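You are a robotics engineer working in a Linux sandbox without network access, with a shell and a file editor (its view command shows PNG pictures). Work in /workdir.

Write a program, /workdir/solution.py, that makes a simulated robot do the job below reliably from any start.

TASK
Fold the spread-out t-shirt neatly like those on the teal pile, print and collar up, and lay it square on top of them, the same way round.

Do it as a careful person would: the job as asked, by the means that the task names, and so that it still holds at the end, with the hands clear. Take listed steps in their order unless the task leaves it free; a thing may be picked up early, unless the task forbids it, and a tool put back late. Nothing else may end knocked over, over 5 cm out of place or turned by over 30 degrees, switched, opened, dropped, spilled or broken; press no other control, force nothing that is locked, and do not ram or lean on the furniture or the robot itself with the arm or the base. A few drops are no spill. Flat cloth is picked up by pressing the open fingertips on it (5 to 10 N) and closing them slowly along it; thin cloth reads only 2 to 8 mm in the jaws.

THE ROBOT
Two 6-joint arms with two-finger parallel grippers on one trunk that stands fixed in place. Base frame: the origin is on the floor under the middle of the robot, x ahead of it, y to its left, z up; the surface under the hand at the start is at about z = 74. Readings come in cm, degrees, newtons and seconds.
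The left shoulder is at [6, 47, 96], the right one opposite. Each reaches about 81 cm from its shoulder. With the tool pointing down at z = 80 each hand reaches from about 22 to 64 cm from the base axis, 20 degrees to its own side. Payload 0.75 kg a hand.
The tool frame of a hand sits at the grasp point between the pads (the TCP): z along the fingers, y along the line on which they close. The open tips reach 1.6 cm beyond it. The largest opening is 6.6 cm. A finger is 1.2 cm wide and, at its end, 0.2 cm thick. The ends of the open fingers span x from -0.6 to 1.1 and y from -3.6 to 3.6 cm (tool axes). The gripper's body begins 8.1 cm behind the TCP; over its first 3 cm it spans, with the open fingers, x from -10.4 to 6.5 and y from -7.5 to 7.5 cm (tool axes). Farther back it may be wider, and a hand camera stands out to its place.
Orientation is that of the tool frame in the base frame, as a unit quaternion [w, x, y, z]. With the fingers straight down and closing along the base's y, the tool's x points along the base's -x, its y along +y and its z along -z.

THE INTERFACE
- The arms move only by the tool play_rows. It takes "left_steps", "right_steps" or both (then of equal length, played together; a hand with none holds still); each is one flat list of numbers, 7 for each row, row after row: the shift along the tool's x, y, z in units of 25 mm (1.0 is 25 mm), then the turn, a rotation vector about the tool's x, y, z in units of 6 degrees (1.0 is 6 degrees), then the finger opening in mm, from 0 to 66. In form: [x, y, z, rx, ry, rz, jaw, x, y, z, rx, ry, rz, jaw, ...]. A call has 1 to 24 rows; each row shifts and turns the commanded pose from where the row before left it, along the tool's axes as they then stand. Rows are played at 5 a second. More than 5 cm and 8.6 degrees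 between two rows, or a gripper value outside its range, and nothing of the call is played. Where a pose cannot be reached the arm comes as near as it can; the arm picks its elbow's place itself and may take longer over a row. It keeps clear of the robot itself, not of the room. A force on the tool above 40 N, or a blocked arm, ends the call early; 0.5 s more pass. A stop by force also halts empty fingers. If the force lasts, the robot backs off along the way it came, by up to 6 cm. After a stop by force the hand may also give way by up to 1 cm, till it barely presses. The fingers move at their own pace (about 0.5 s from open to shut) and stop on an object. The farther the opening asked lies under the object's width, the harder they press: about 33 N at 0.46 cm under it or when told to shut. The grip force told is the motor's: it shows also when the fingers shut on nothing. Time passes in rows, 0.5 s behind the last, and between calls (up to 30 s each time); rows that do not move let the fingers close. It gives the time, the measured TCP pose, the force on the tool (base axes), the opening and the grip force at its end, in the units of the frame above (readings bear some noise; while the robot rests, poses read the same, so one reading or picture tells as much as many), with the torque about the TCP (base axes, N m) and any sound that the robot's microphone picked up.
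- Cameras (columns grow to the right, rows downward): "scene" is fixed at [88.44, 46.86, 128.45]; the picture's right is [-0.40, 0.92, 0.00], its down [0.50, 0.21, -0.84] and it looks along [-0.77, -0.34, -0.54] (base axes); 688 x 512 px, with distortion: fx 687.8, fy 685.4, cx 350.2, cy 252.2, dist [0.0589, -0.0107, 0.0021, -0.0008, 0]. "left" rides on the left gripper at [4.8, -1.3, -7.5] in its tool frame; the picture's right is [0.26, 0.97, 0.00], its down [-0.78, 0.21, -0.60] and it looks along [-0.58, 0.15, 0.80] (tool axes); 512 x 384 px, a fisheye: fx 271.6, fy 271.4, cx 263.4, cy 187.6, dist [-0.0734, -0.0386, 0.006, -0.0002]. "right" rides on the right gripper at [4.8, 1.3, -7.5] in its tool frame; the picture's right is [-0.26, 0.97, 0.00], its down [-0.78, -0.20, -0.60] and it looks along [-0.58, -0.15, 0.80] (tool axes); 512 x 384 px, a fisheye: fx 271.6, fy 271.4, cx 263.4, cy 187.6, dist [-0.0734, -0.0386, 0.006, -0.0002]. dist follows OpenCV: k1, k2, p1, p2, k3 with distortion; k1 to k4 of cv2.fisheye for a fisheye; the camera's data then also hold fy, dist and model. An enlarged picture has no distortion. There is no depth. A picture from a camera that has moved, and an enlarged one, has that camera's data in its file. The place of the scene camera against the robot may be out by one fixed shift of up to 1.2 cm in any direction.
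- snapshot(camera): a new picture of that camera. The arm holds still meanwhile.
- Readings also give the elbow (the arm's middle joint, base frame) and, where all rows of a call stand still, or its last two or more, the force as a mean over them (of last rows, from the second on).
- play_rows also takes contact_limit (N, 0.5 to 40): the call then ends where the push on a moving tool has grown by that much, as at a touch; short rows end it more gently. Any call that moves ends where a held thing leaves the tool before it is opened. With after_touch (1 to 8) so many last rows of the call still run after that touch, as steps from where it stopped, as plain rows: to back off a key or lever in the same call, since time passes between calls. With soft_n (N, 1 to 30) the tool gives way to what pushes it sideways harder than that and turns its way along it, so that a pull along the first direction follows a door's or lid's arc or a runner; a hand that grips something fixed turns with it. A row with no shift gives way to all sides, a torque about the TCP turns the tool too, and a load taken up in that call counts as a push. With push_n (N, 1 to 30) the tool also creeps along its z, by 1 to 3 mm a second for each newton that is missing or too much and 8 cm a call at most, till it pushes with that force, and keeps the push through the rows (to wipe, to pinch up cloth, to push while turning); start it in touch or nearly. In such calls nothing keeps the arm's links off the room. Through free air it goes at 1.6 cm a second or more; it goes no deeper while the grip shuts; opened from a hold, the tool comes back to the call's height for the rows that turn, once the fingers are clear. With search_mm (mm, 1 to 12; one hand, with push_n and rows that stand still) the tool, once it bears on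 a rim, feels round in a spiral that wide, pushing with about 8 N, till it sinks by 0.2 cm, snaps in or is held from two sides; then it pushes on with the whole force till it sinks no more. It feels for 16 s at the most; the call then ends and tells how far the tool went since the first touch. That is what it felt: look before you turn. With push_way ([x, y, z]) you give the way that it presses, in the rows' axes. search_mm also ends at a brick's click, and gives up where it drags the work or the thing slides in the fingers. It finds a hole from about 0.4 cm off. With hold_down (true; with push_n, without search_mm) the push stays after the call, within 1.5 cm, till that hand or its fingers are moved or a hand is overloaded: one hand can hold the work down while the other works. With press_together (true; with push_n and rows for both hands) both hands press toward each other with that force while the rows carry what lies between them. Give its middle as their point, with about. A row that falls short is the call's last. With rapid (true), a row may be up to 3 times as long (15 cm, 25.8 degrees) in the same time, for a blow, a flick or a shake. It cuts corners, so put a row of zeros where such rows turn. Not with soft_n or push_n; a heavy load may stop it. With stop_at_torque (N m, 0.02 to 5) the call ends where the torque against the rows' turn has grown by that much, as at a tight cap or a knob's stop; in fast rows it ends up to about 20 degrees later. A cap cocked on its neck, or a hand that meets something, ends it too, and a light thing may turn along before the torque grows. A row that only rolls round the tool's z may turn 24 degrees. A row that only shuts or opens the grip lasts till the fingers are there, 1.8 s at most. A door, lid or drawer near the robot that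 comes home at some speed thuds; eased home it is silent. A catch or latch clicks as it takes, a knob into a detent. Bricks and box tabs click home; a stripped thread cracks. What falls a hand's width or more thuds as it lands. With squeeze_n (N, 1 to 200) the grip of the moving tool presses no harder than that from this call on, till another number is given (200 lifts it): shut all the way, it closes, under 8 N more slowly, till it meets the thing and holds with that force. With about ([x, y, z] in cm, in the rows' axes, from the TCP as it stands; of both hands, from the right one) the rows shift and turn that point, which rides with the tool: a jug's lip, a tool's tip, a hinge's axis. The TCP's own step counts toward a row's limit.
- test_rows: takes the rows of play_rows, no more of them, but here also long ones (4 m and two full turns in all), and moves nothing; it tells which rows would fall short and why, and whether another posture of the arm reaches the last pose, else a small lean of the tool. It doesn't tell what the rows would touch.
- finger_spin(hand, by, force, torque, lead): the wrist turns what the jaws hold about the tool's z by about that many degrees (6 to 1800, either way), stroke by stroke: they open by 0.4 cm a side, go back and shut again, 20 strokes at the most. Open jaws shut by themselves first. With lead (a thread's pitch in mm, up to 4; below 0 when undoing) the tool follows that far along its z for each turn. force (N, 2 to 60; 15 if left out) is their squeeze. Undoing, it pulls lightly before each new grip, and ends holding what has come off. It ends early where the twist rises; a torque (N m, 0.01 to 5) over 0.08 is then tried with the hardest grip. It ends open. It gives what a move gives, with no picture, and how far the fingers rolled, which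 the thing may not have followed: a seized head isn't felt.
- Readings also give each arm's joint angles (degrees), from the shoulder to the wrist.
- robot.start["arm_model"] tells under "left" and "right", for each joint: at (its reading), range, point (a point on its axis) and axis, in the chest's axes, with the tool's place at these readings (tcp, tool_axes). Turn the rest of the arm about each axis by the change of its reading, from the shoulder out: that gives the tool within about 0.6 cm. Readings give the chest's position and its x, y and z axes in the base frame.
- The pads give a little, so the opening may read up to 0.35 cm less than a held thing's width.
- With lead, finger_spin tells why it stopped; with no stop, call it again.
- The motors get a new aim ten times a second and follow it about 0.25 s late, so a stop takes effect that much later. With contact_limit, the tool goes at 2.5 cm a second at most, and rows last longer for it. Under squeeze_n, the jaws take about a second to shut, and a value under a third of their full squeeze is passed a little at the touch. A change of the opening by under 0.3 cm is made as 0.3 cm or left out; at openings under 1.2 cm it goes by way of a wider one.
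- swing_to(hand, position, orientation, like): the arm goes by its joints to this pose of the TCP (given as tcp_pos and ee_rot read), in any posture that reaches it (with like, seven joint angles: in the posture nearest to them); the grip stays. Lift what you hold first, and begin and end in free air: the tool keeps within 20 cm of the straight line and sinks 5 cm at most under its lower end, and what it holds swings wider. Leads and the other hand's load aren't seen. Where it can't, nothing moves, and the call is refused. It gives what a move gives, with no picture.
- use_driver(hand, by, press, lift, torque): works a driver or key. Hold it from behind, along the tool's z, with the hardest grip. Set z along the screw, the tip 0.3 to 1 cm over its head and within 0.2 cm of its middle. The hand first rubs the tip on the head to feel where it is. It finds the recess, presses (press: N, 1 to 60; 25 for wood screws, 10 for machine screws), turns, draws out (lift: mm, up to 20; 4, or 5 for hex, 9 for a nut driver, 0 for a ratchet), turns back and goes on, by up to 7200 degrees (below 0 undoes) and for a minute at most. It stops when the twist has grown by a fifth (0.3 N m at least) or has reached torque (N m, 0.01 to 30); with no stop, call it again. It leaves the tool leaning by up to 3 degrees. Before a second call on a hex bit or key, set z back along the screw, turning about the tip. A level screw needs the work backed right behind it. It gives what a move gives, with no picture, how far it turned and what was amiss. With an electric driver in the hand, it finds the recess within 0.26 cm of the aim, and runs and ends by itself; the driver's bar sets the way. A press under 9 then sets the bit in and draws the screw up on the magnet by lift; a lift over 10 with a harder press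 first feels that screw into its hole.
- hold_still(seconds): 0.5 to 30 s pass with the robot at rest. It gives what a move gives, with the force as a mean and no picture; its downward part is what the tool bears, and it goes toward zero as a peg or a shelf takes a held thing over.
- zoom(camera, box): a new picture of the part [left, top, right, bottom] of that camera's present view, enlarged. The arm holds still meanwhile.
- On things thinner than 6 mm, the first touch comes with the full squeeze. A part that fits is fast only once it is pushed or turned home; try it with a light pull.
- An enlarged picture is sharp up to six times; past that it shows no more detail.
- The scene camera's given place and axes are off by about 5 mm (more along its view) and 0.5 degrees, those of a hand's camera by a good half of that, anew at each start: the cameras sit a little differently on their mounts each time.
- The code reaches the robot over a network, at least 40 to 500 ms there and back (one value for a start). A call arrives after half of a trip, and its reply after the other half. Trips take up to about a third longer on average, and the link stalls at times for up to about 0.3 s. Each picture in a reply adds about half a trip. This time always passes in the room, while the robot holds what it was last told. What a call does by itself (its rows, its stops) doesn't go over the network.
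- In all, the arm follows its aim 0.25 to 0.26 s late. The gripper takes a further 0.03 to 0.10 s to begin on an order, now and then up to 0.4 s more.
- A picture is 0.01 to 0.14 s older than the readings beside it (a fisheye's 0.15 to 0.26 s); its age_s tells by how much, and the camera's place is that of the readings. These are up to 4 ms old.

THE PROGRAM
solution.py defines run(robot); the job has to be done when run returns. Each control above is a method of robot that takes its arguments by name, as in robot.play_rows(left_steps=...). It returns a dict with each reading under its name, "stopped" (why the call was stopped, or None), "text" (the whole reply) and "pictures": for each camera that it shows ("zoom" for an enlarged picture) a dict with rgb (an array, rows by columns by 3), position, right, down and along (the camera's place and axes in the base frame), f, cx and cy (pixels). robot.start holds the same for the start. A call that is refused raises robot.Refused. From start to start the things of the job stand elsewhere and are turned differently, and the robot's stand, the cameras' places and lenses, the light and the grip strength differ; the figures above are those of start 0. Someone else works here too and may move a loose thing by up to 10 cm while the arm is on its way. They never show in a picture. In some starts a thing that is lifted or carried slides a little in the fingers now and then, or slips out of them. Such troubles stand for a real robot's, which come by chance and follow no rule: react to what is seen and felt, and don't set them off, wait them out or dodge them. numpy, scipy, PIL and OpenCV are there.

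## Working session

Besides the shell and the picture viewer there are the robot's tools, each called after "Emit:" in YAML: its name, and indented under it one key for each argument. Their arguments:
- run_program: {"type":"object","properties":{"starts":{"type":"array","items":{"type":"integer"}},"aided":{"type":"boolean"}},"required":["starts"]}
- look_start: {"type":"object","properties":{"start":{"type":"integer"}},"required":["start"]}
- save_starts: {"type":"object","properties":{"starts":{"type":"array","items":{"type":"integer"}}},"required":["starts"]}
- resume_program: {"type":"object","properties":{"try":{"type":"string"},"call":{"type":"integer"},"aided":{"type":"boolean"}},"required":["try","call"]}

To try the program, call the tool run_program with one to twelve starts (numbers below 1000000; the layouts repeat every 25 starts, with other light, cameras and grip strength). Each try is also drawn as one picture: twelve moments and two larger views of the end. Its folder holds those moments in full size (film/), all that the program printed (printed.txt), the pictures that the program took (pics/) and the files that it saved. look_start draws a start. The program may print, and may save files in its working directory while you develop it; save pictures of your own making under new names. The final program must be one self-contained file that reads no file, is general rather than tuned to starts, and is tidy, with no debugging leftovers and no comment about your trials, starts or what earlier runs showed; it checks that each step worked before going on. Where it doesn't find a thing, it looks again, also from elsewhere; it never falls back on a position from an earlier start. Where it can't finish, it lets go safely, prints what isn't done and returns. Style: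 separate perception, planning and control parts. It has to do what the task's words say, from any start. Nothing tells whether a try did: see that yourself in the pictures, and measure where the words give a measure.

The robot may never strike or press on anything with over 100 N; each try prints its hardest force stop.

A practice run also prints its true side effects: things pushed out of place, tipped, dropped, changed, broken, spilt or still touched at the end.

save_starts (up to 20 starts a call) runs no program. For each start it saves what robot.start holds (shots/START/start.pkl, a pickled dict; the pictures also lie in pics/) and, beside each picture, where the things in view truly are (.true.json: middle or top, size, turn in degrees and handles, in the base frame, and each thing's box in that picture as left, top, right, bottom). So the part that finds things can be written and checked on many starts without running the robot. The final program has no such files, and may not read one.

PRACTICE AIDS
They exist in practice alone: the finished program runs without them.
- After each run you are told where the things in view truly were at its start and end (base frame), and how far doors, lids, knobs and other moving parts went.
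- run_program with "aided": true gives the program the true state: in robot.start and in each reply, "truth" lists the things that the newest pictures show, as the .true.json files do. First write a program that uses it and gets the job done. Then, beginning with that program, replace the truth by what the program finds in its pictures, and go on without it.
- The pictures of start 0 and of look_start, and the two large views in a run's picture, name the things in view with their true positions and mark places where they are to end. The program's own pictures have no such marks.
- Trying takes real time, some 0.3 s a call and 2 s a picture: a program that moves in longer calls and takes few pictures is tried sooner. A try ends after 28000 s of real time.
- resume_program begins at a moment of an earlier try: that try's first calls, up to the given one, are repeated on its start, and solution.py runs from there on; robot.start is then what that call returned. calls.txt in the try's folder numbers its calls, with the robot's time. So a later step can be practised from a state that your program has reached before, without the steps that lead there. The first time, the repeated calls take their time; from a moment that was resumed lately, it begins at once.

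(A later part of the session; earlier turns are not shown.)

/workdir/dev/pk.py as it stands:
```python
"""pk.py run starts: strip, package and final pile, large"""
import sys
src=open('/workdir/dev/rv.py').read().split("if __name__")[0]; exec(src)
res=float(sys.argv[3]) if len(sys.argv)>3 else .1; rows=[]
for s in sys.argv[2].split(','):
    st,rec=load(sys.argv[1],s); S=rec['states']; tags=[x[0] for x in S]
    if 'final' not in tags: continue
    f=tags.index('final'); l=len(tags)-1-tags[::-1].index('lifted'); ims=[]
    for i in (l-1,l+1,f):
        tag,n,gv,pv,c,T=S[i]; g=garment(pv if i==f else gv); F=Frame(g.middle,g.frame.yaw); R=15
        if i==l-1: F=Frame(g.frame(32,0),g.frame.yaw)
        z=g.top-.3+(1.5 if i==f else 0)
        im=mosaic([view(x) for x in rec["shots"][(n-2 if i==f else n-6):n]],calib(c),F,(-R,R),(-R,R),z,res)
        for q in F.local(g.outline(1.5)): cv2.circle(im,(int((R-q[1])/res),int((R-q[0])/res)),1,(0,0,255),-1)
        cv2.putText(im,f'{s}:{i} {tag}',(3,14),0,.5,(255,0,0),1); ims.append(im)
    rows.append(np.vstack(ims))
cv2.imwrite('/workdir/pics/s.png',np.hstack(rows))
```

Emit:
run_program:
  starts: [25,26,27,28,29,30,31,32,33,34,35,36]
  aided: true

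```text
start 25: the program ran to its end; ended at 256 s after 158 calls; force stops 2, the hardest at 40 N; side effects: none; picture: runs/031_start25/film.png
truly, at the start (base frame, cm): spread teal t-shirt middle [47.7, 17.6, 74.2], its own corners (two of the hem, then the upper outer ends) [[27.3, -2.3, 74.2], [22.4, 30.6, 74.2], [55.3, 44.2, 74.3], [62.8, -5.7, 74.3]], the middle of its top edge [67.8, 20.6, 74.2], 100% lying open; folded teal t-shirt middle [38.1, -22.5, 77.1], turned -89.0 degrees; folded teal t-shirt middle [38.0, -23.3, 75.0], turned -91.0 degrees
truly, at the end (base frame, cm): spread teal t-shirt middle [51.9, -5.9, 75.5], its own corners (two of the hem, then the upper outer ends) [[61.1, -3.7, 75.0], [58.4, -8.3, 74.8], [56.3, -0.6, 75.7], [45.3, -7.8, 75.2]], the middle of its top edge [63.9, -4.4, 75.1], 25% lying open; folded teal t-shirt middle [38.1, -22.5, 77.1], turned -89.0 degrees; folded teal t-shirt middle [38.0, -23.3, 75.0], turned -91.0 degrees
Stopped: an arm was stopped on its way. Not done: lay it on the pile.

start 26: the program ran to its end; ended at 229 s after 163 calls; force stops 0; side effects: none; picture: runs/031_start26/film.png
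truly, at the start (base frame, cm): spread teal t-shirt middle [44.8, 14.3, 74.2], its own corners (two of the hem, then the upper outer ends) [[22.1, -2.9, 74.2], [21.2, 30.3, 74.2], [55.6, 39.8, 74.3], [56.9, -10.6, 74.3]], the middle of its top edge [65.1, 14.8, 74.2], 100% lying open; folded teal t-shirt middle [33.1, -27.5, 77.1], turned -89.0 degrees; folded teal t-shirt middle [33.0, -28.3, 75.0], turned -91.0 degrees
truly, at the end (base frame, cm): spread teal t-shirt middle [31.5, -26.9, 79.4], its own corners (two of the hem, then the upper outer ends) [[37.9, -24.0, 78.9], [39.4, -29.0, 79.0], [32.5, -21.1, 80.5], [33.2, -29.6, 79.0]], the middle of its top edge [43.9, -26.7, 78.8], 28% lying open; folded teal t-shirt middle [33.1, -27.5, 77.1], turned -89.0 degrees; folded teal t-shirt middle [33.0, -28.3, 75.0], turned -91.0 degrees
The shirt is folded and lies on the pile.

start 27: the program ran to its end; ended at 248 s after 167 calls; force stops 1, the hardest at 40 N; side effects: none; picture: runs/031_start27/film.png
truly, at the start (base frame, cm): spread teal t-shirt middle [49.1, 15.5, 74.2], its own corners (two of the hem, then the upper outer ends) [[29.5, -5.2, 74.2], [23.2, 27.5, 74.2], [55.7, 42.5, 74.3], [65.1, -7.1, 74.3]], the middle of its top edge [69.0, 19.3, 74.2], 100% lying open; folded teal t-shirt middle [33.1, -27.5, 77.1], turned -89.0 degrees; folded teal t-shirt middle [33.0, -28.3, 75.0], turned -91.0 degrees
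truly, at the end (base frame, cm): spread teal t-shirt middle [31.9, -27.5, 79.4], its own corners (two of the hem, then the upper outer ends) [[40.8, -28.6, 79.2], [39.8, -32.2, 79.3], [33.8, -25.6, 79.0], [28.1, -26.5, 79.4]], the middle of its top edge [44.0, -26.5, 79.1], 29% lying open; folded teal t-shirt middle [33.1, -27.5, 77.1], turned -89.0 degrees; folded teal t-shirt middle [33.0, -28.3, 75.0], turned -91.0 degrees
The shirt is folded and lies on the pile.

start 28: the program ran to its end; ended at 263 s after 177 calls; force stops 0; side effects: none; picture: runs/031_start28/film.png
truly, at the start (base frame, cm): spread teal t-shirt middle [41.2, 14.2, 74.2], its own corners (two of the hem, then the upper outer ends) [[17.9, -2.3, 74.2], [18.2, 31.0, 74.2], [52.9, 39.3, 74.3], [52.5, -11.1, 74.3]], the middle of its top edge [61.5, 14.0, 74.2], 100% lying open; folded teal t-shirt middle [33.1, -27.5, 77.1], turned -89.0 degrees; folded teal t-shirt middle [33.0, -28.3, 75.0], turned -91.0 degrees
truly, at the end (base frame, cm): spread teal t-shirt middle [32.1, -27.7, 79.4], its own corners (two of the hem, then the upper outer ends) [[41.4, -26.9, 79.1], [41.7, -29.3, 79.1], [35.5, -22.9, 79.5], [28.0, -29.8, 78.7]], the middle of its top edge [43.4, -28.1, 78.3], 26% lying open; folded teal t-shirt middle [33.1, -27.5, 77.1], turned -89.0 degrees; folded teal t-shirt middle [33.0, -28.3, 75.0], turned -91.0 degrees
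The shirt is folded and lies on the pile.

start 29: the program ran to its end; ended at 230 s after 167 calls; force stops 1, the hardest at 40 N; side effects: none; picture: runs/031_start29/film.png
truly, at the start (base frame, cm): spread teal t-shirt middle [49.2, 20.3, 74.2], its own corners (two of the hem, then the upper outer ends) [[29.4, -0.2, 74.2], [23.5, 32.6, 74.2], [56.0, 47.2, 74.3], [65.0, -2.5, 74.3]], the middle of its top edge [69.2, 23.9, 74.2], 100% lying open; folded teal t-shirt middle [38.1, -22.5, 77.1], turned -89.0 degrees; folded teal t-shirt middle [38.0, -23.3, 75.0], turned -91.0 degrees
truly, at the end (base frame, cm): spread teal t-shirt middle [36.3, -22.3, 79.4], its own corners (two of the hem, then the upper outer ends) [[45.8, -20.8, 79.1], [45.6, -25.7, 79.2], [40.1, -16.8, 79.4], [32.0, -24.4, 78.7]], the middle of its top edge [47.7, -22.2, 78.4], 26% lying open; folded teal t-shirt middle [38.2, -22.6, 77.1], turned -88.0 degrees; folded teal t-shirt middle [38.1, -23.4, 75.0], turned -91.0 degrees
The shirt is folded and lies on the pile.

start 30: the program ran to its end; ended at 318 s after 194 calls; force stops 0; side effects: none; picture: runs/031_start30/film.png
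truly, at the start (base frame, cm): spread teal t-shirt middle [44.2, 15.2, 74.2], its own corners (two of the hem, then the upper outer ends) [[20.1, 0.0, 74.2], [22.1, 33.2, 74.2], [57.2, 39.6, 74.3], [54.1, -10.7, 74.3]], the middle of its top edge [64.5, 13.9, 74.2], 100% lying open; folded teal t-shirt middle [33.1, -27.5, 77.1], turned -89.0 degrees; folded teal t-shirt middle [33.0, -28.3, 75.0], turned -91.0 degrees
truly, at the end (base frame, cm): spread teal t-shirt middle [31.5, -28.8, 79.3], its own corners (two of the hem, then the upper outer ends) [[39.3, -28.9, 79.1], [39.5, -32.4, 79.0], [36.4, -24.8, 79.6], [30.2, -29.9, 78.6]], the middle of its top edge [43.1, -30.9, 78.3], 29% lying open; folded teal t-shirt middle [33.1, -27.5, 77.1], turned -89.0 degrees; folded teal t-shirt middle [33.0, -28.3, 75.0], turned -91.0 degrees
Stopped: the shirt lies on the pile, but 3.6 cm off it. Not done: lay it on the pile.

start 31: the program ran to its end; ended at 274 s after 192 calls; force stops 1, the hardest at 40 N; side effects: none; picture: runs/031_start31/film.png
truly, at the start (base frame, cm): spread teal t-shirt middle [49.4, 21.9, 74.2], its own corners (two of the hem, then the upper outer ends) [[24.5, 8.1, 74.2], [28.4, 41.2, 74.2], [63.8, 45.6, 74.3], [57.8, -4.5, 74.3]], the middle of its top edge [69.6, 19.6, 74.2], 100% lying open; folded teal t-shirt middle [38.1, -22.5, 77.1], turned -89.0 degrees; folded teal t-shirt middle [38.0, -23.3, 75.0], turned -91.0 degrees
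truly, at the end (base frame, cm): spread teal t-shirt middle [35.9, -23.4, 79.3], its own corners (two of the hem, then the upper outer ends) [[44.2, -21.4, 79.2], [41.0, -26.4, 79.1], [42.1, -17.8, 79.6], [31.7, -25.6, 78.8]], the middle of its top edge [48.7, -22.3, 78.3], 29% lying open; folded teal t-shirt middle [38.1, -22.5, 77.1], turned -89.0 degrees; folded teal t-shirt middle [38.0, -23.3, 75.0], turned -91.0 degrees
The shirt is folded and lies on the pile.

start 32: the program ran to its end; ended at 305 s after 214 calls; force stops 0; side effects: none; picture: runs/031_start32/film.png
truly, at the start (base frame, cm): spread teal t-shirt middle [42.5, 13.4, 74.2], its own corners (two of the hem, then the upper outer ends) [[19.0, -2.7, 74.2], [19.8, 30.6, 74.2], [54.6, 38.3, 74.3], [53.4, -12.1, 74.3]], the middle of its top edge [62.8, 12.9, 74.2], 100% lying open; folded teal t-shirt middle [33.1, -27.5, 77.1], turned -89.0 degrees; folded teal t-shirt middle [33.0, -28.3, 75.0], turned -91.0 degrees
truly, at the end (base frame, cm): spread teal t-shirt middle [31.2, -27.8, 79.3], its own corners (two of the hem, then the upper outer ends) [[37.7, -26.5, 79.0], [36.9, -30.1, 79.5], [36.1, -21.3, 79.6], [34.4, -32.8, 79.0]], the middle of its top edge [43.9, -26.1, 78.3], 29% lying open; folded teal t-shirt middle [33.1, -27.5, 77.1], turned -89.0 degrees
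The shirt is folded and lies on the pile.

start 33: the program ran to its end; ended at 365 s after 232 calls; force stops 0; side effects: none; picture: runs/031_start33/film.png
truly, at the start (base frame, cm): spread teal t-shirt middle [45.2, 12.0, 74.2], its own corners (two of the hem, then the upper outer ends) [[21.8, -4.3, 74.2], [22.3, 29.0, 74.2], [57.0, 37.1, 74.3], [56.3, -13.4, 74.3]], the middle of its top edge [65.5, 11.7, 74.2], 100% lying open; folded teal t-shirt middle [33.1, -27.5, 77.1], turned -89.0 degrees; folded teal t-shirt middle [33.0, -28.3, 75.0], turned -91.0 degrees
truly, at the end (base frame, cm): spread teal t-shirt middle [50.1, -1.4, 75.2], its own corners (two of the hem, then the upper outer ends) [[59.3, 5.6, 75.5], [57.8, -5.5, 75.1], [53.6, 2.6, 74.5], [47.7, 0.3, 74.9]], the middle of its top edge [62.7, -3.1, 74.2], 32% lying open; folded teal t-shirt middle [33.1, -27.5, 77.1], turned -89.0 degrees; folded teal t-shirt middle [33.0, -28.3, 75.0], turned -91.0 degrees
Stopped: the folded shirt isn't like those on the pile. Not done: fold the shirt in half, lay it on the pile.

start 34: the program ran to its end; ended at 229 s after 162 calls; force stops 0; side effects: none; picture: runs/031_start34/film.png
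truly, at the start (base frame, cm): spread teal t-shirt middle [49.1, 20.3, 74.2], its own corners (two of the hem, then the upper outer ends) [[28.2, 0.9, 74.2], [24.1, 33.9, 74.2], [57.4, 46.7, 74.3], [63.6, -3.4, 74.3]], the middle of its top edge [69.2, 22.8, 74.2], 100% lying open; folded teal t-shirt middle [38.1, -22.5, 77.1], turned -89.0 degrees; folded teal t-shirt middle [38.0, -23.3, 75.0], turned -91.0 degrees
truly, at the end (base frame, cm): spread teal t-shirt middle [37.0, -23.8, 79.3], its own corners (two of the hem, then the upper outer ends) [[44.6, -21.4, 79.0], [44.3, -26.0, 79.1], [42.1, -18.4, 79.5], [39.5, -28.0, 79.0]], the middle of its top edge [48.5, -23.2, 77.0], 27% lying open; folded teal t-shirt middle [36.5, -22.6, 77.1], turned -89.0 degrees; folded teal t-shirt middle [37.8, -23.4, 75.0], turned -91.0 degrees
The shirt is folded and lies on the pile.

start 35: the program ran to its end; ended at 238 s after 160 calls; force stops 0; side effects: none; picture: runs/031_start35/film.png
truly, at the start (base frame, cm): spread teal t-shirt middle [43.5, 16.8, 74.2], its own corners (two of the hem, then the upper outer ends) [[18.9, 2.4, 74.2], [22.0, 35.6, 74.2], [57.3, 40.9, 74.3], [52.6, -9.4, 74.3]], the middle of its top edge [63.7, 14.9, 74.2], 100% lying open; folded teal t-shirt middle [33.1, -27.5, 77.1], turned -89.0 degrees; folded teal t-shirt middle [33.0, -28.3, 75.0], turned -91.0 degrees
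truly, at the end (base frame, cm): spread teal t-shirt middle [30.7, -27.7, 79.4], its own corners (two of the hem, then the upper outer ends) [[38.8, -26.5, 79.2], [38.5, -30.6, 79.1], [35.0, -21.3, 79.5], [31.1, -31.0, 79.3]], the middle of its top edge [43.0, -27.9, 78.3], 27% lying open; folded teal t-shirt middle [33.1, -27.5, 77.1], turned -89.0 degrees; folded teal t-shirt middle [33.0, -28.3, 75.0], turned -91.0 degrees
The shirt is folded and lies on the pile.

start 36: the program ran to its end; ended at 201 s after 151 calls; force stops 0; side effects: none; picture: runs/031_start36/film.png
truly, at the start (base frame, cm): spread teal t-shirt middle [43.7, 13.2, 74.2], its own corners (two of the hem, then the upper outer ends) [[21.4, -4.6, 74.2], [19.7, 28.7, 74.2], [53.9, 39.0, 74.3], [56.4, -11.4, 74.3]], the middle of its top edge [64.0, 14.2, 74.2], 100% lying open; folded teal t-shirt middle [33.1, -27.5, 77.1], turned -89.0 degrees; folded teal t-shirt middle [33.0, -28.3, 75.0], turned -91.0 degrees
truly, at the end (base frame, cm): spread teal t-shirt middle [31.3, -27.4, 79.3], its own corners (two of the hem, then the upper outer ends) [[38.5, -26.1, 79.0], [38.0, -29.8, 79.1], [34.6, -25.2, 79.4], [31.8, -30.2, 79.3]], the middle of its top edge [43.8, -26.9, 78.3], 30% lying open; folded teal t-shirt middle [32.9, -27.5, 77.1], turned -89.0 degrees; folded teal t-shirt middle [33.0, -28.3, 75.0], turned -91.0 degrees
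The shirt is folded and lies on the pile.
```

```bash
cd /workdir && for s in 25 27 29 31; do echo == $s; grep -n -B7 -A5 -E "^\[.*stopped" runs/031_start$s/log.txt | cut -c1-230; done | head -120
```

```text
== 25
183-[107 t=176.8 real=1044] lay_out<fold_across<run rows=1 
184-    l p=[28.8  7.7 81.6] dp=[ 0.2  0.2 -1.3] tilt=10 F=[ 2. -3. -2.] op=0.0 g=22.0 q=[56, 26, 0, 99, 11, 48, 98]
185-    r p=[27.9 -6.9 81.7] dp=[-0.1 -0.1 -1.3] tilt=7 F=[ 2.  3. -2.] op=0.34 g=27.7 q=[59, 26, 0, 99, 4, 48, 104]
186-[108 t=179.5 real=1111] travel<lay_out<fold_across rows=9 
187-    l p=[49.3  1.7 80.8] dp=[ 0.2  0.1 -1.1] tilt=15 F=[-8.  7.  0.] op=0.0 g=21.6 q=[42, 62, 0, 33, 11, 75, 88]
188-[109 t=181.0 real=1150] press<lay_out<fold_across rows=3 
189-    l p=[49.4  1.7 75.2] dp=[ 0.2  0.  -0.3] tilt=15 F=[-1.  0.  4.] op=0.0 g=21.5 q=[42, 65, 0, 37, 12, 67, 87]
190:[110 t=185.2 real=1225] press<lay_out<fold_across rows=16 stopped in row 16 (left hand): the force on the tool passed its limit at 40 N (the readings are from after the stop); the commanded pose is now the measured one
191-    l p=[58.6 -0.9 75.8] dp=[-3.9 -2.5  0.5] tilt=55 F=[-1.  0.  3.] op=0.0 g=21.9 q=[37, 62, 0, 62, 85, 12, -10]
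192-    >> stopped in row 16 (left hand): the force on the tool passed its limit at 40 N (the readings are from after the stop); the commanded pose is now the measured one
193-[111 t=187.3 real=1247] travel<lay_out<fold_across rows=6 
194-    l p=[62.5  0.8 82.5] dp=[ 0.  -0.3  0.5] tilt=66 F=[-2.  1.  2.] op=0.0 g=21.8 q=[34, 57, 0, 65, 126, 13, -40]
195-[112 t=188.6 real=1260] lay_out<fold_across<run rows=2 
--
225-[130 t=218.1 real=1396] carry<fold_across<run rows=7 
226-    l p=[30.5  2.3 94.3] dp=[ 0.1  0.2 -2.1] tilt=11 F=[ 0.  0. -3.] op=0.24 g=28.5 q=[57, 28, 0, 70, 9, 76, 102]
227-    r p=[29.7 -8.9 94.6] dp=[-0.1 -0.  -1.9] tilt=6 F=[-0.  1. -2.] op=0.51 g=3.7 q=[56, 15, 0, 88, 3, 70, 104]
228-   hem spine [40.7 -4.4] -5.4 hem x 57.6 TRUE [[58.3, -3.8], [55.6, -8.1]]
229-[134 t=225.0 real=1468] carry<fold_across<run rows=21 
230-    l p=[57.5 -0.5 77.4] dp=[-0.5  0.1 -1.1] tilt=63 F=[-5.  2.  3.] op=0.22 g=27.7 q=[38, 58, 0, 74, -23, -17, 109]
231-    r p=[ 56.  -11.3  77.5] dp=[-0.9  0.1 -1. ] tilt=20 F=[-5. -3.  1.] op=0.51 g=3.6 q=[33, 51, 0, 65, 8, 44, 78]
232:[135 t=227.2 real=1498] fold_across<run rows=6 stopped in row 6 (left hand): the force on the tool passed its limit at 40 N (the readings are from after the stop); the commanded pose is now the measured one
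233-    l p=[63.  -1.5 78.2] dp=[-1.6 -0.2 -0.4] tilt=67 F=[ 4. -5. -0.] op=2.52 g=0.0 q=[35, 67, 0, 55, -49, -14, 134]
234-    r p=[ 61.8 -11.7  76. ] dp=[-2.3  0.4 -2.4] tilt=20 F=[ 9.  6. -2.] op=2.51 g=0.1 q=[30, 65, 0, 39, 8, 57, 76]
235-    >> left hand out of reach, approached as far as the arm can: row 6 (row 6: joint 2 at its end (1 is at the shoulder); short by 0.3 cm and 1.0 degrees)
236-    >> stopped in row 6 (left hand): the force on the tool passed its limit at 40 N (the readings are from after the stop); the commanded pose is now the measured one
237-[136 t=232.3 real=1525] travel<look_from<observe rows=21 
== 27
183-[107 t=151.5 real=923] lay_out<fold_across<run rows=5 
184-    l p=[29.1  7.2 83. ] dp=[0.5 0.1 0. ] tilt=8 F=[ 1. -1.  2.] op=0.0 g=16.2 q=[57, 25, 0, 97, 6, 50, 100]
185-    r p=[28.6 -7.3 82.9] dp=[ 0.2 -0.1 -0.1] tilt=10 F=[0. 2. 2.] op=0.32 g=23.2 q=[58, 24, 0, 99, 7, 48, 104]
186-[108 t=154.0 real=968] travel<lay_out<fold_across rows=9 
187-    l p=[49.8  2.1 81.2] dp=[ 0.3  0.4 -0.8] tilt=11 F=[-6.  6. -0.] op=0.0 g=17.0 q=[42, 63, 0, 31, 7, 77, 88]
188-[109 t=155.3 real=987] press<lay_out<fold_across rows=3 
189-    l p=[49.8  2.1 74.9] dp=[ 0.2  0.4 -0.6] tilt=11 F=[-4.  4.  3.] op=0.0 g=17.1 q=[42, 67, 0, 34, 7, 69, 87]
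190:[110 t=159.2 real=1055] press<lay_out<fold_across rows=16 stopped in row 16 (left hand): the force on the tool passed its limit at 40 N (the readings are from after the stop); the commanded pose is now the measured one
191-    l p=[60.9  1.  75.1] dp=[-2.  -0.1 -0.9] tilt=52 F=[-2.  1.  3.] op=0.0 g=16.6 q=[36, 64, 0, 58, 60, 12, 15]
192-    >> stopped in row 16 (left hand): the force on the tool passed its limit at 40 N (the readings are from after the stop); the commanded pose is now the measured one
193-[111 t=161.2 real=1084] travel<lay_out<fold_across rows=6 
194-    l p=[63.   1.2 83. ] dp=[ 0.2 -0.4  1. ] tilt=66 F=[-1. -1.  1.] op=0.0 g=16.8 q=[35, 57, 0, 64, 121, 13, -39]
195-[112 t=162.2 real=1103] lay_out<fold_across<run rows=2 
== 29
187-[111 t=141.9 real=942] lay_out<fold_across<run rows=4 
188-    l p=[28.6  7.2 81.7] dp=[ 0.   0.4 -1.3] tilt=10 F=[ 1. -4. -3.] op=0.0 g=25.7 q=[57, 26, 0, 98, 8, 47, 100]
189-    r p=[28.3 -8.2 81.6] dp=[-0.1 -0.1 -1.4] tilt=8 F=[ 4.  4. -1.] op=0.38 g=4.9 q=[58, 25, 0, 101, 7, 47, 103]
190-[112 t=144.3 real=978] travel<lay_out<fold_across rows=9 
191-    l p=[49.7  1.6 81.1] dp=[-0.   0.5 -0.9] tilt=15 F=[-5.  4.  0.] op=0.0 g=26.0 q=[43, 59, 0, 39, 9, 69, 88]
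192-[113 t=145.5 real=1000] press<lay_out<fold_across rows=3 
193-    l p=[49.7  1.5 75.1] dp=[-0.   0.4 -0.5] tilt=15 F=[-2.  2.  2.] op=0.0 g=26.4 q=[43, 64, 0, 41, 10, 62, 86]
194:[114 t=149.1 real=1063] press<lay_out<fold_across rows=15 stopped in row 15 (left hand): the force on the tool passed its limit at 40 N (the readings are from after the stop); the commanded pose is now the measured one
195-    l p=[60.3  0.2 75.3] dp=[-2.8 -0.6 -0. ] tilt=53 F=[-1. -0.  3.] op=0.0 g=25.9 q=[36, 63, 0, 59, 67, 11, 10]
196-    >> stopped in row 15 (left hand): the force on the tool passed its limit at 40 N (the readings are from after the stop); the commanded pose is now the measured one
197-[115 t=150.9 real=1094] travel<lay_out<fold_across rows=5 
198-    l p=[63.   0.5 83. ] dp=[-0.  -0.5  1. ] tilt=66 F=[0. 0. 1.] op=0.0 g=25.7 q=[35, 57, 0, 64, 126, 12, -40]
199-[116 t=151.9 real=1109] lay_out<fold_across<run rows=2 
== 31
215-    l p=[26.4  3.5 81.2] dp=[ 0.6  1.  -0.3] tilt=8 F=[-2.  4.  1.] op=3.99 g=0.1 q=[63, 29, 0, 94, 3, 48, 120]
216-    r p=[26.8 -9.7 81. ] dp=[-0.3 -0.3 -0.4] tilt=8 F=[-2. -2.  2.] op=4.01 g=0.0 q=[58, 23, 0, 106, 8, 45, 94]
217-   agreement 0.86
218-   agreement 0.99
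219-[131 t=180.5 real=1204] press<pinch<take rows=3 
220-    l p=[26.8  2.9 75.3] dp=[0.9 0.4 0.2] tilt=9 F=[ 0. -1.  2.] op=3.99 g=0.0 q=[63, 36, 0, 94, 3, 39, 119]
221-    r p=[27.  -9.3 74.9] dp=[-0.1  0.  -0.2] tilt=8 F=[ 0. -1.  1.] op=4.01 g=0.1 q=[58, 31, 0, 106, 9, 36, 92]
222:[132 t=183.6 real=1229] press<pinch<take rows=14 stopped in row 13 (left hand): the force on the tool passed its limit at 40 N (the readings are from after the stop); the commanded pose is now the measured one
223-    l p=[25.8  2.6 73.9] dp=[ 0.1  1.  -0.6] tilt=8 F=[ 0. -1.  1.] op=0.4 g=0.1 q=[65, 38, 0, 94, 3, 38, 120]
224-    r p=[27.6 -8.7 74.4] dp=[-0.2  0.  -0.4] tilt=9 F=[0. 1. 4.] op=0.42 g=9.1 q=[57, 32, 0, 105, 10, 35, 91]
225-    >> stopped in row 13 (left hand): the force on the tool passed its limit at 40 N (the readings are from after the stop); the commanded pose is now the measured one
226-[133 t=184.6 real=1236] pinch<take<grasp rows=1 
227-    l p=[26.2  2.7 75.4] dp=[-0.4  0.6 -1.1] tilt=7 F=[ 0.  1. -2.] op=0.0 g=26.0 q=[64, 37, 0, 92, 4, 43, 119]
```

```bash
cd /workdir && python3 dev/pk.py 031 26,27,28,29,30,31 0.1 && cp pics/s.png pics/s_odd.png; python3 dev/pk.py 031 32,34,35,36 0.1 && cp pics/s.png pics/s_even.png; grep -E "ONPILE|STACK|INJECT" runs/031_start*/log.txt | cut -c10-220; for s in 25 32 33 34; do echo == $s; grep -E "agreement|INJECT|STATE|TRUE|PARCEL" runs/031_start$s/log.txt | cut -c1-170 | awk '/INJECT/{p=1} p'; done
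```

```text
start25/log.txt:    >> INJECT ('fold_across', 0, 'left', 0.3) row 2 of 7
start26/log.txt:    >> INJECT ('fold_across', 0, 'right', 0.6) row 4 of 7
start26/log.txt:   ONPILE centre [-1.6  0.6] corners [[-10.9, 8.8, 79.9], [-9.9, -9.2, 80.8], [9.7, 9.6, 78.8], [10.4, -6.7, 79.6]] neck [10.8  0.6] top 81.6 open 0.28 pile [33.1, -27.5, 77.1] -89.0
start26/log.txt:   STACK out 1.4 print 44 [9.2 0.3]
start27/log.txt:    >> INJECT ('fold_across', 0, 'left', 1) row 7 of 7
start27/log.txt:   ONPILE centre [-1.2  0. ] corners [[-10.6, -8.6, 79.8], [-9.6, 8.3, 80.2], [9.8, 8.6, 79.0], [10.1, -8.3, 79.4]] neck [10.9  0.8] top 81.6 open 0.29 pile [33.1, -27.5, 77.1] -89.0
start27/log.txt:   STACK out 2.0 print 51 [9.6 1. ]
start28/log.txt:    >> INJECT ('fold_across', 1, 'right', 0.25) row 5 of 21
start28/log.txt:   ONPILE centre [-1.  -0.2] corners [[-10.0, 7.8, 80.0], [-9.8, -9.4, 80.5], [9.0, -10.0, 79.4], [10.0, 7.2, 79.5]] neck [10.3 -0.8] top 81.6 open 0.26 pile [33.1, -27.5, 77.1] -89.0
start28/log.txt:   STACK out 1.3 print 56 [ 9.1 -0.2]
start29/log.txt:    >> INJECT ('fold_across', 1, 'left', 0.45) row 8 of 18
start29/log.txt:   ONPILE centre [-1.9  0.4] corners [[-11.3, -8.0, 79.5], [-10.3, 9.1, 80.9], [7.3, -9.6, 79.3], [9.1, 7.7, 79.3]] neck [9.5 0.1] top 81.5 open 0.26 pile [38.2, -22.6, 77.1] -88.0
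start29/log.txt:   STACK out 1.5 print 48 [8.8 1.2]
start30/log.txt:    >> INJECT ('fold_across', 1, 'right', 0.6) row 11 of 19
start30/log.txt:   ONPILE centre [-1.6 -1.3] corners [[-11.4, -9.3, 79.3], [-9.3, 8.9, 80.2], [9.1, -11.8, 79.5], [10.1, 6.1, 78.9]] neck [ 9.9 -3.6] top 82.1 open 0.29 pile [33.1, -27.5, 77.1] -89.0
start30/log.txt:   STACK out 3.6 print 48 [ 9.2 -1.3]
start31/log.txt:    >> INJECT ('fold_across', 1, 'left', 0.85) row 14 of 16
start31/log.txt:   ONPILE centre [-2.2 -0.9] corners [[-11.8, -10.0, 79.6], [-10.1, 8.4, 80.1], [10.4, 6.4, 78.5], [10.9, -8.5, 80.1]] neck [10.6  0. ] top 81.7 open 0.29 pile [38.1, -22.5, 77.1] -89.0
start31/log.txt:   STACK out 2.2 print 53 [10.1 -0.6]
start32/log.txt:    >> INJECT ('take_up', 0, 'right', 0.9) row 7 of 8
start32/log.txt:   ONPILE centre [-1.9 -0.3] corners [[-11.4, 7.2, 80.6], [-9.8, -8.4, 81.7], [9.8, 9.5, 78.3], [10.8, -7.7, 79.0]] neck [10.8  1.2] top 82.1 open 0.29 pile [33.1, -27.5, 77.1] -89.0
start32/log.txt:   STACK out 1.1 print 55 [9.8 1. ]
start33/log.txt:    >> INJECT ('fold_side', 1, 'left', 0.6) row 7 of 12
start34/log.txt:    >> INJECT ('<genexpr>', 0, 'left', 0.2) row 2 of 8
start34/log.txt:   ONPILE centre [ 0.5 -1.2] corners [[-9.6, 6.4, 80.0], [-8.4, -9.5, 81.1], [11.7, 8.0, 78.6], [12.2, -9.7, 78.0]] neck [12.  -0.8] top 82.0 open 0.27 pile [36.5, -22.6, 77.1] -89.0
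start34/log.txt:   STACK out 1.4 print 58 [10.2 -0.6]
start35/log.txt:    >> INJECT pile belief
start35/log.txt:   ONPILE centre [-2.4 -0.2] corners [[-12.2, -8.1, 78.8], [-11.8, 8.0, 80.1], [8.7, -8.7, 78.9], [9.1, 7.9, 79.3]] neck [ 9.9 -0.6] top 81.2 open 0.27 pile [33.1, -27.5, 77.1] -89.0
start35/log.txt:   STACK out 1.4 print 58 [8.8 0.1]
start36/log.txt:    >> INJECT pile belief
start36/log.txt:   ONPILE centre [-1.6  0.1] corners [[-11.5, -8.7, 80.0], [-11.0, 8.7, 79.9], [10.5, -8.9, 79.6], [10.6, 9.0, 78.7]] neck [10.9  0.4] top 81.3 open 0.3 pile [32.9, -27.5, 77.1] -89.0
start36/log.txt:   STACK out 1.3 print 50 [10.2  0.9]
== 25
    >> INJECT ('fold_across', 0, 'left', 0.3) row 2 of 7
STATE observe shots=63 pose=[ 71.4  -8.3 170.7] size=0.994 h=1.2 folds=[  5.3   8.8  10.4   4.5 -99.  -99. ] sup=0.75/1.00 miss=-4.6..1.8 pile=[ 38.4 -23. ] 2.0
   TRUE [[2.9, -4.7], [5.9, -0.2], [36.4, -4.2], [32.0, 6.4], [43.6, 1.1]] top 78.5
   agreement 0.91
   agreement 0.98
   hem spine [40.7 -4.4] -5.4 hem x 57.6 TRUE [[58.3, -3.8], [55.6, -8.1]]
STATE observe shots=75 pose=[19.8 -9.3  5.7] size=0.994 h=2.4 folds=[ 9.5  7.5  7.8  8.7 24.6 22.6] sup=0.97/0.97 miss=-7.3..2.1 pile=[ 38.5 -22.9] 2.2
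   PARCEL at [43.2 -6.2] yaw 1.8 L=21.2 W=16.8 out=1.9 print=48
   TRUE [[41.6, 1.5], [38.5, -2.8], [37.2, 5.1], [25.5, -1.0], [44.3, 0.6]] top 78.6
STATE end shots=75 pose=[19.8 -9.3  5.7] size=0.994 h=2.4 folds=[ 9.5  7.5  7.8  8.7 24.6 22.6] sup=0.97/0.97 miss=-7.3..2.1 pile=[ 38.5 -22.9] 2.2
   PARCEL at [43.2 -6.2] yaw 1.8 L=21.2 W=16.8 out=1.9 print=48
   TRUE [[41.6, 1.5], [38.5, -2.8], [37.2, 5.1], [25.5, -1.0], [44.3, 0.6]] top 78.6
== 32
    >> INJECT ('take_up', 0, 'right', 0.9) row 7 of 8
STATE observe shots=105 pose=[ 22.5  10.7 -27. ] size=0.995 h=2.6 folds=[ 9.1  7.8  7.8  8.8 22.5 25. ] sup=1.00/1.00 miss=-1.7..1.1 pile=[ 33.3 -28.6] 2.9
   PARCEL at [43.9  0.4] yaw -30.0 L=21.1 W=16.7 out=0.9 print=53
   TRUE [[38.8, 1.0], [38.4, -2.5], [37.3, 5.9], [35.2, -5.1], [45.0, 0.2]] top 79.4
   agreement 0.99
   agreement 0.93
STATE final shots=110 pose=[ 22.5  10.7 -27. ] size=0.995 h=2.6 folds=[ 9.1  7.8  7.8  8.8 22.5 25. ] sup=0.00/0.80 miss=0.0..0.0 pile=[ 33.3 -28.6] 2.9
   PARCEL at [43.9  0.4] yaw -30.0 L=21.1 W=16.7 out=inf print=0
STATE end shots=110 pose=[ 22.5  10.7 -27. ] size=0.995 h=2.6 folds=[ 9.1  7.8  7.8  8.8 22.5 25. ] sup=0.00/0.80 miss=0.0..0.0 pile=[ 33.3 -28.6] 2.9
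   PARCEL at [43.9  0.4] yaw -30.0 L=21.1 W=16.7 out=inf print=0
   TRUE [[30.5, -26.2], [31.4, -29.8], [26.7, -22.3], [30.4, -33.3], [35.8, -23.0]] top 82.1
== 33
    >> INJECT ('fold_side', 1, 'left', 0.6) row 7 of 12
STATE observe shots=69 pose=[33.8 -6.5 82.3] size=1.001 h=1.2 folds=[ 10.1  10.5  11.2   6.9 -99.  -99. ] sup=0.95/1.00 miss=-2.1..3.2 pile=[ 33.5 -28.4] 2.6
   TRUE [[-0.5, -10.3], [0.2, 3.7], [33.3, -4.8], [34.2, -1.8], [42.9, 1.7]] top 77.7
   agreement 0.92
   agreement 0.62
STATE observe shots=78 pose=[34.4 -6.5 82. ] size=1.001 h=1.2 folds=[ 10.6  11.3  10.7   6.2 -99.  -99. ] sup=0.95/1.00 miss=-2.1..3.2 pile=[ 33.5 -28.4] 2.5
   TRUE [[-0.5, -9.8], [0.1, 4.2], [33.2, -4.1], [34.1, -1.1], [42.8, 2.5]] top 77.7
STATE observe shots=84 pose=[35.8 -6.7 82.1] size=1.001 h=1.2 folds=[ 12.1  12.1   8.6   5.  -99.  -99. ] sup=0.91/1.00 miss=-2.3..3.9 pile=[ 33.5 -28.4] 2.6
   TRUE [[-0.9, -6.5], [0.1, 5.3], [32.8, -3.2], [34.6, -0.6], [42.5, 3.0]] top 76.6
   agreement 0.89
   agreement 0.67
STATE observe shots=93 pose=[36.  -6.8 82.1] size=1.001 h=1.2 folds=[ 12.2  12.2   8.5   4.8 -99.  -99. ] sup=0.91/1.00 miss=-2.3..3.9 pile=[ 33.5 -28.4] 2.8
   TRUE [[-0.9, -6.3], [0.1, 5.5], [32.8, -3.0], [34.6, -0.4], [42.5, 3.2]] top 76.6
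STATE observe shots=99 pose=[36.4 -6.9 82. ] size=1.001 h=1.2 folds=[ 12.5  12.3   8.    4.9 -99.  -99. ] sup=0.91/1.00 miss=-2.4..3.6 pile=[ 33.5 -28.4] 2.6
   TRUE [[-1.3, -5.6], [0.2, 5.6], [32.7, -2.5], [34.8, 0.2], [42.3, 3.3]] top 76.7
   agreement 0.89
   agreement 0.73
STATE observe shots=108 pose=[36.3 -7.  82. ] size=1.001 h=1.2 folds=[ 12.4  12.3   8.1   5.  -99.  -99. ] sup=0.92/1.00 miss=-2.5..3.7 pile=[ 33.5 -28.4] 2.6
   TRUE [[-1.3, -5.7], [0.2, 5.5], [32.7, -2.5], [34.9, 0.2], [42.3, 3.3]] top 76.7
STATE observe shots=114 pose=[ 71.1  -3.6 177. ] size=1.001 h=1.2 folds=[  8.8   8.3  11.7   9.5 -99.  -99. ] sup=0.87/0.99 miss=-2.2..2.7 pile=[ 33.5 -28.4] 2.5
   TRUE [[0.9, -8.3], [2.4, 2.7], [35.0, -6.2], [37.0, -3.4], [43.7, 0.8]] top 76.6
   agreement 0.87
   agreement 0.91
   hem spine [40.7 -1.2] -2.3 hem x 58.2 TRUE [[59.0, 5.3], [57.6, -5.7]]
STATE observe shots=126 pose=[18.  -0.8 -2.1] size=1.001 h=2.4 folds=[11.9 10.6 10.3  9.6 22.3 23.1] sup=1.00/1.00 miss=-8.9..1.1 pile=[ 33.5 -28.4] 2.7
   PARCEL at [40.7 -0.8] yaw -2.9 L=22.5 W=21.2 out=1.0 print=49
   TRUE [[41.1, 7.9], [40.0, -3.3], [35.5, 4.7], [29.7, 2.2], [44.8, -0.7]] top 78.6
STATE end shots=126 pose=[18.  -0.8 -2.1] size=1.001 h=2.4 folds=[11.9 10.6 10.3  9.6 22.3 23.1] sup=1.00/1.00 miss=-8.9..1.1 pile=[ 33.5 -28.4] 2.7
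   PARCEL at [40.7 -0.8] yaw -2.9 L=22.5 W=21.2 out=1.0 print=49
   TRUE [[41.1, 7.9], [40.0, -3.3], [35.5, 4.7], [29.7, 2.2], [44.8, -0.7]] top 78.6
== 34
    >> INJECT ('<genexpr>', 0, 'left', 0.2) row 2 of 8
STATE final shots=83 pose=[19.1 -1.1 -0.7] size=0.996 h=2.4 folds=[ 8.5  8.8  9.1  8.7 22.4 22.5] sup=0.00/0.68 miss=0.0..0.0 pile=[ 38.1 -23.5] 2.0
   PARCEL at [41.6 -1.7] yaw 0.0 L=22.5 W=17.6 out=inf print=0
STATE end shots=83 pose=[19.1 -1.1 -0.7] size=0.996 h=2.4 folds=[ 8.5  8.8  9.1  8.7 22.4 22.5] sup=0.00/0.68 miss=0.0..0.0 pile=[ 38.1 -23.5] 2.0
   PARCEL at [41.6 -1.7] yaw 0.0 L=22.5 W=17.6 out=inf print=0
   TRUE [[25.7, -19.9], [25.5, -24.5], [23.2, -17.0], [20.7, -26.6], [29.6, -21.7]] top 82.0
```

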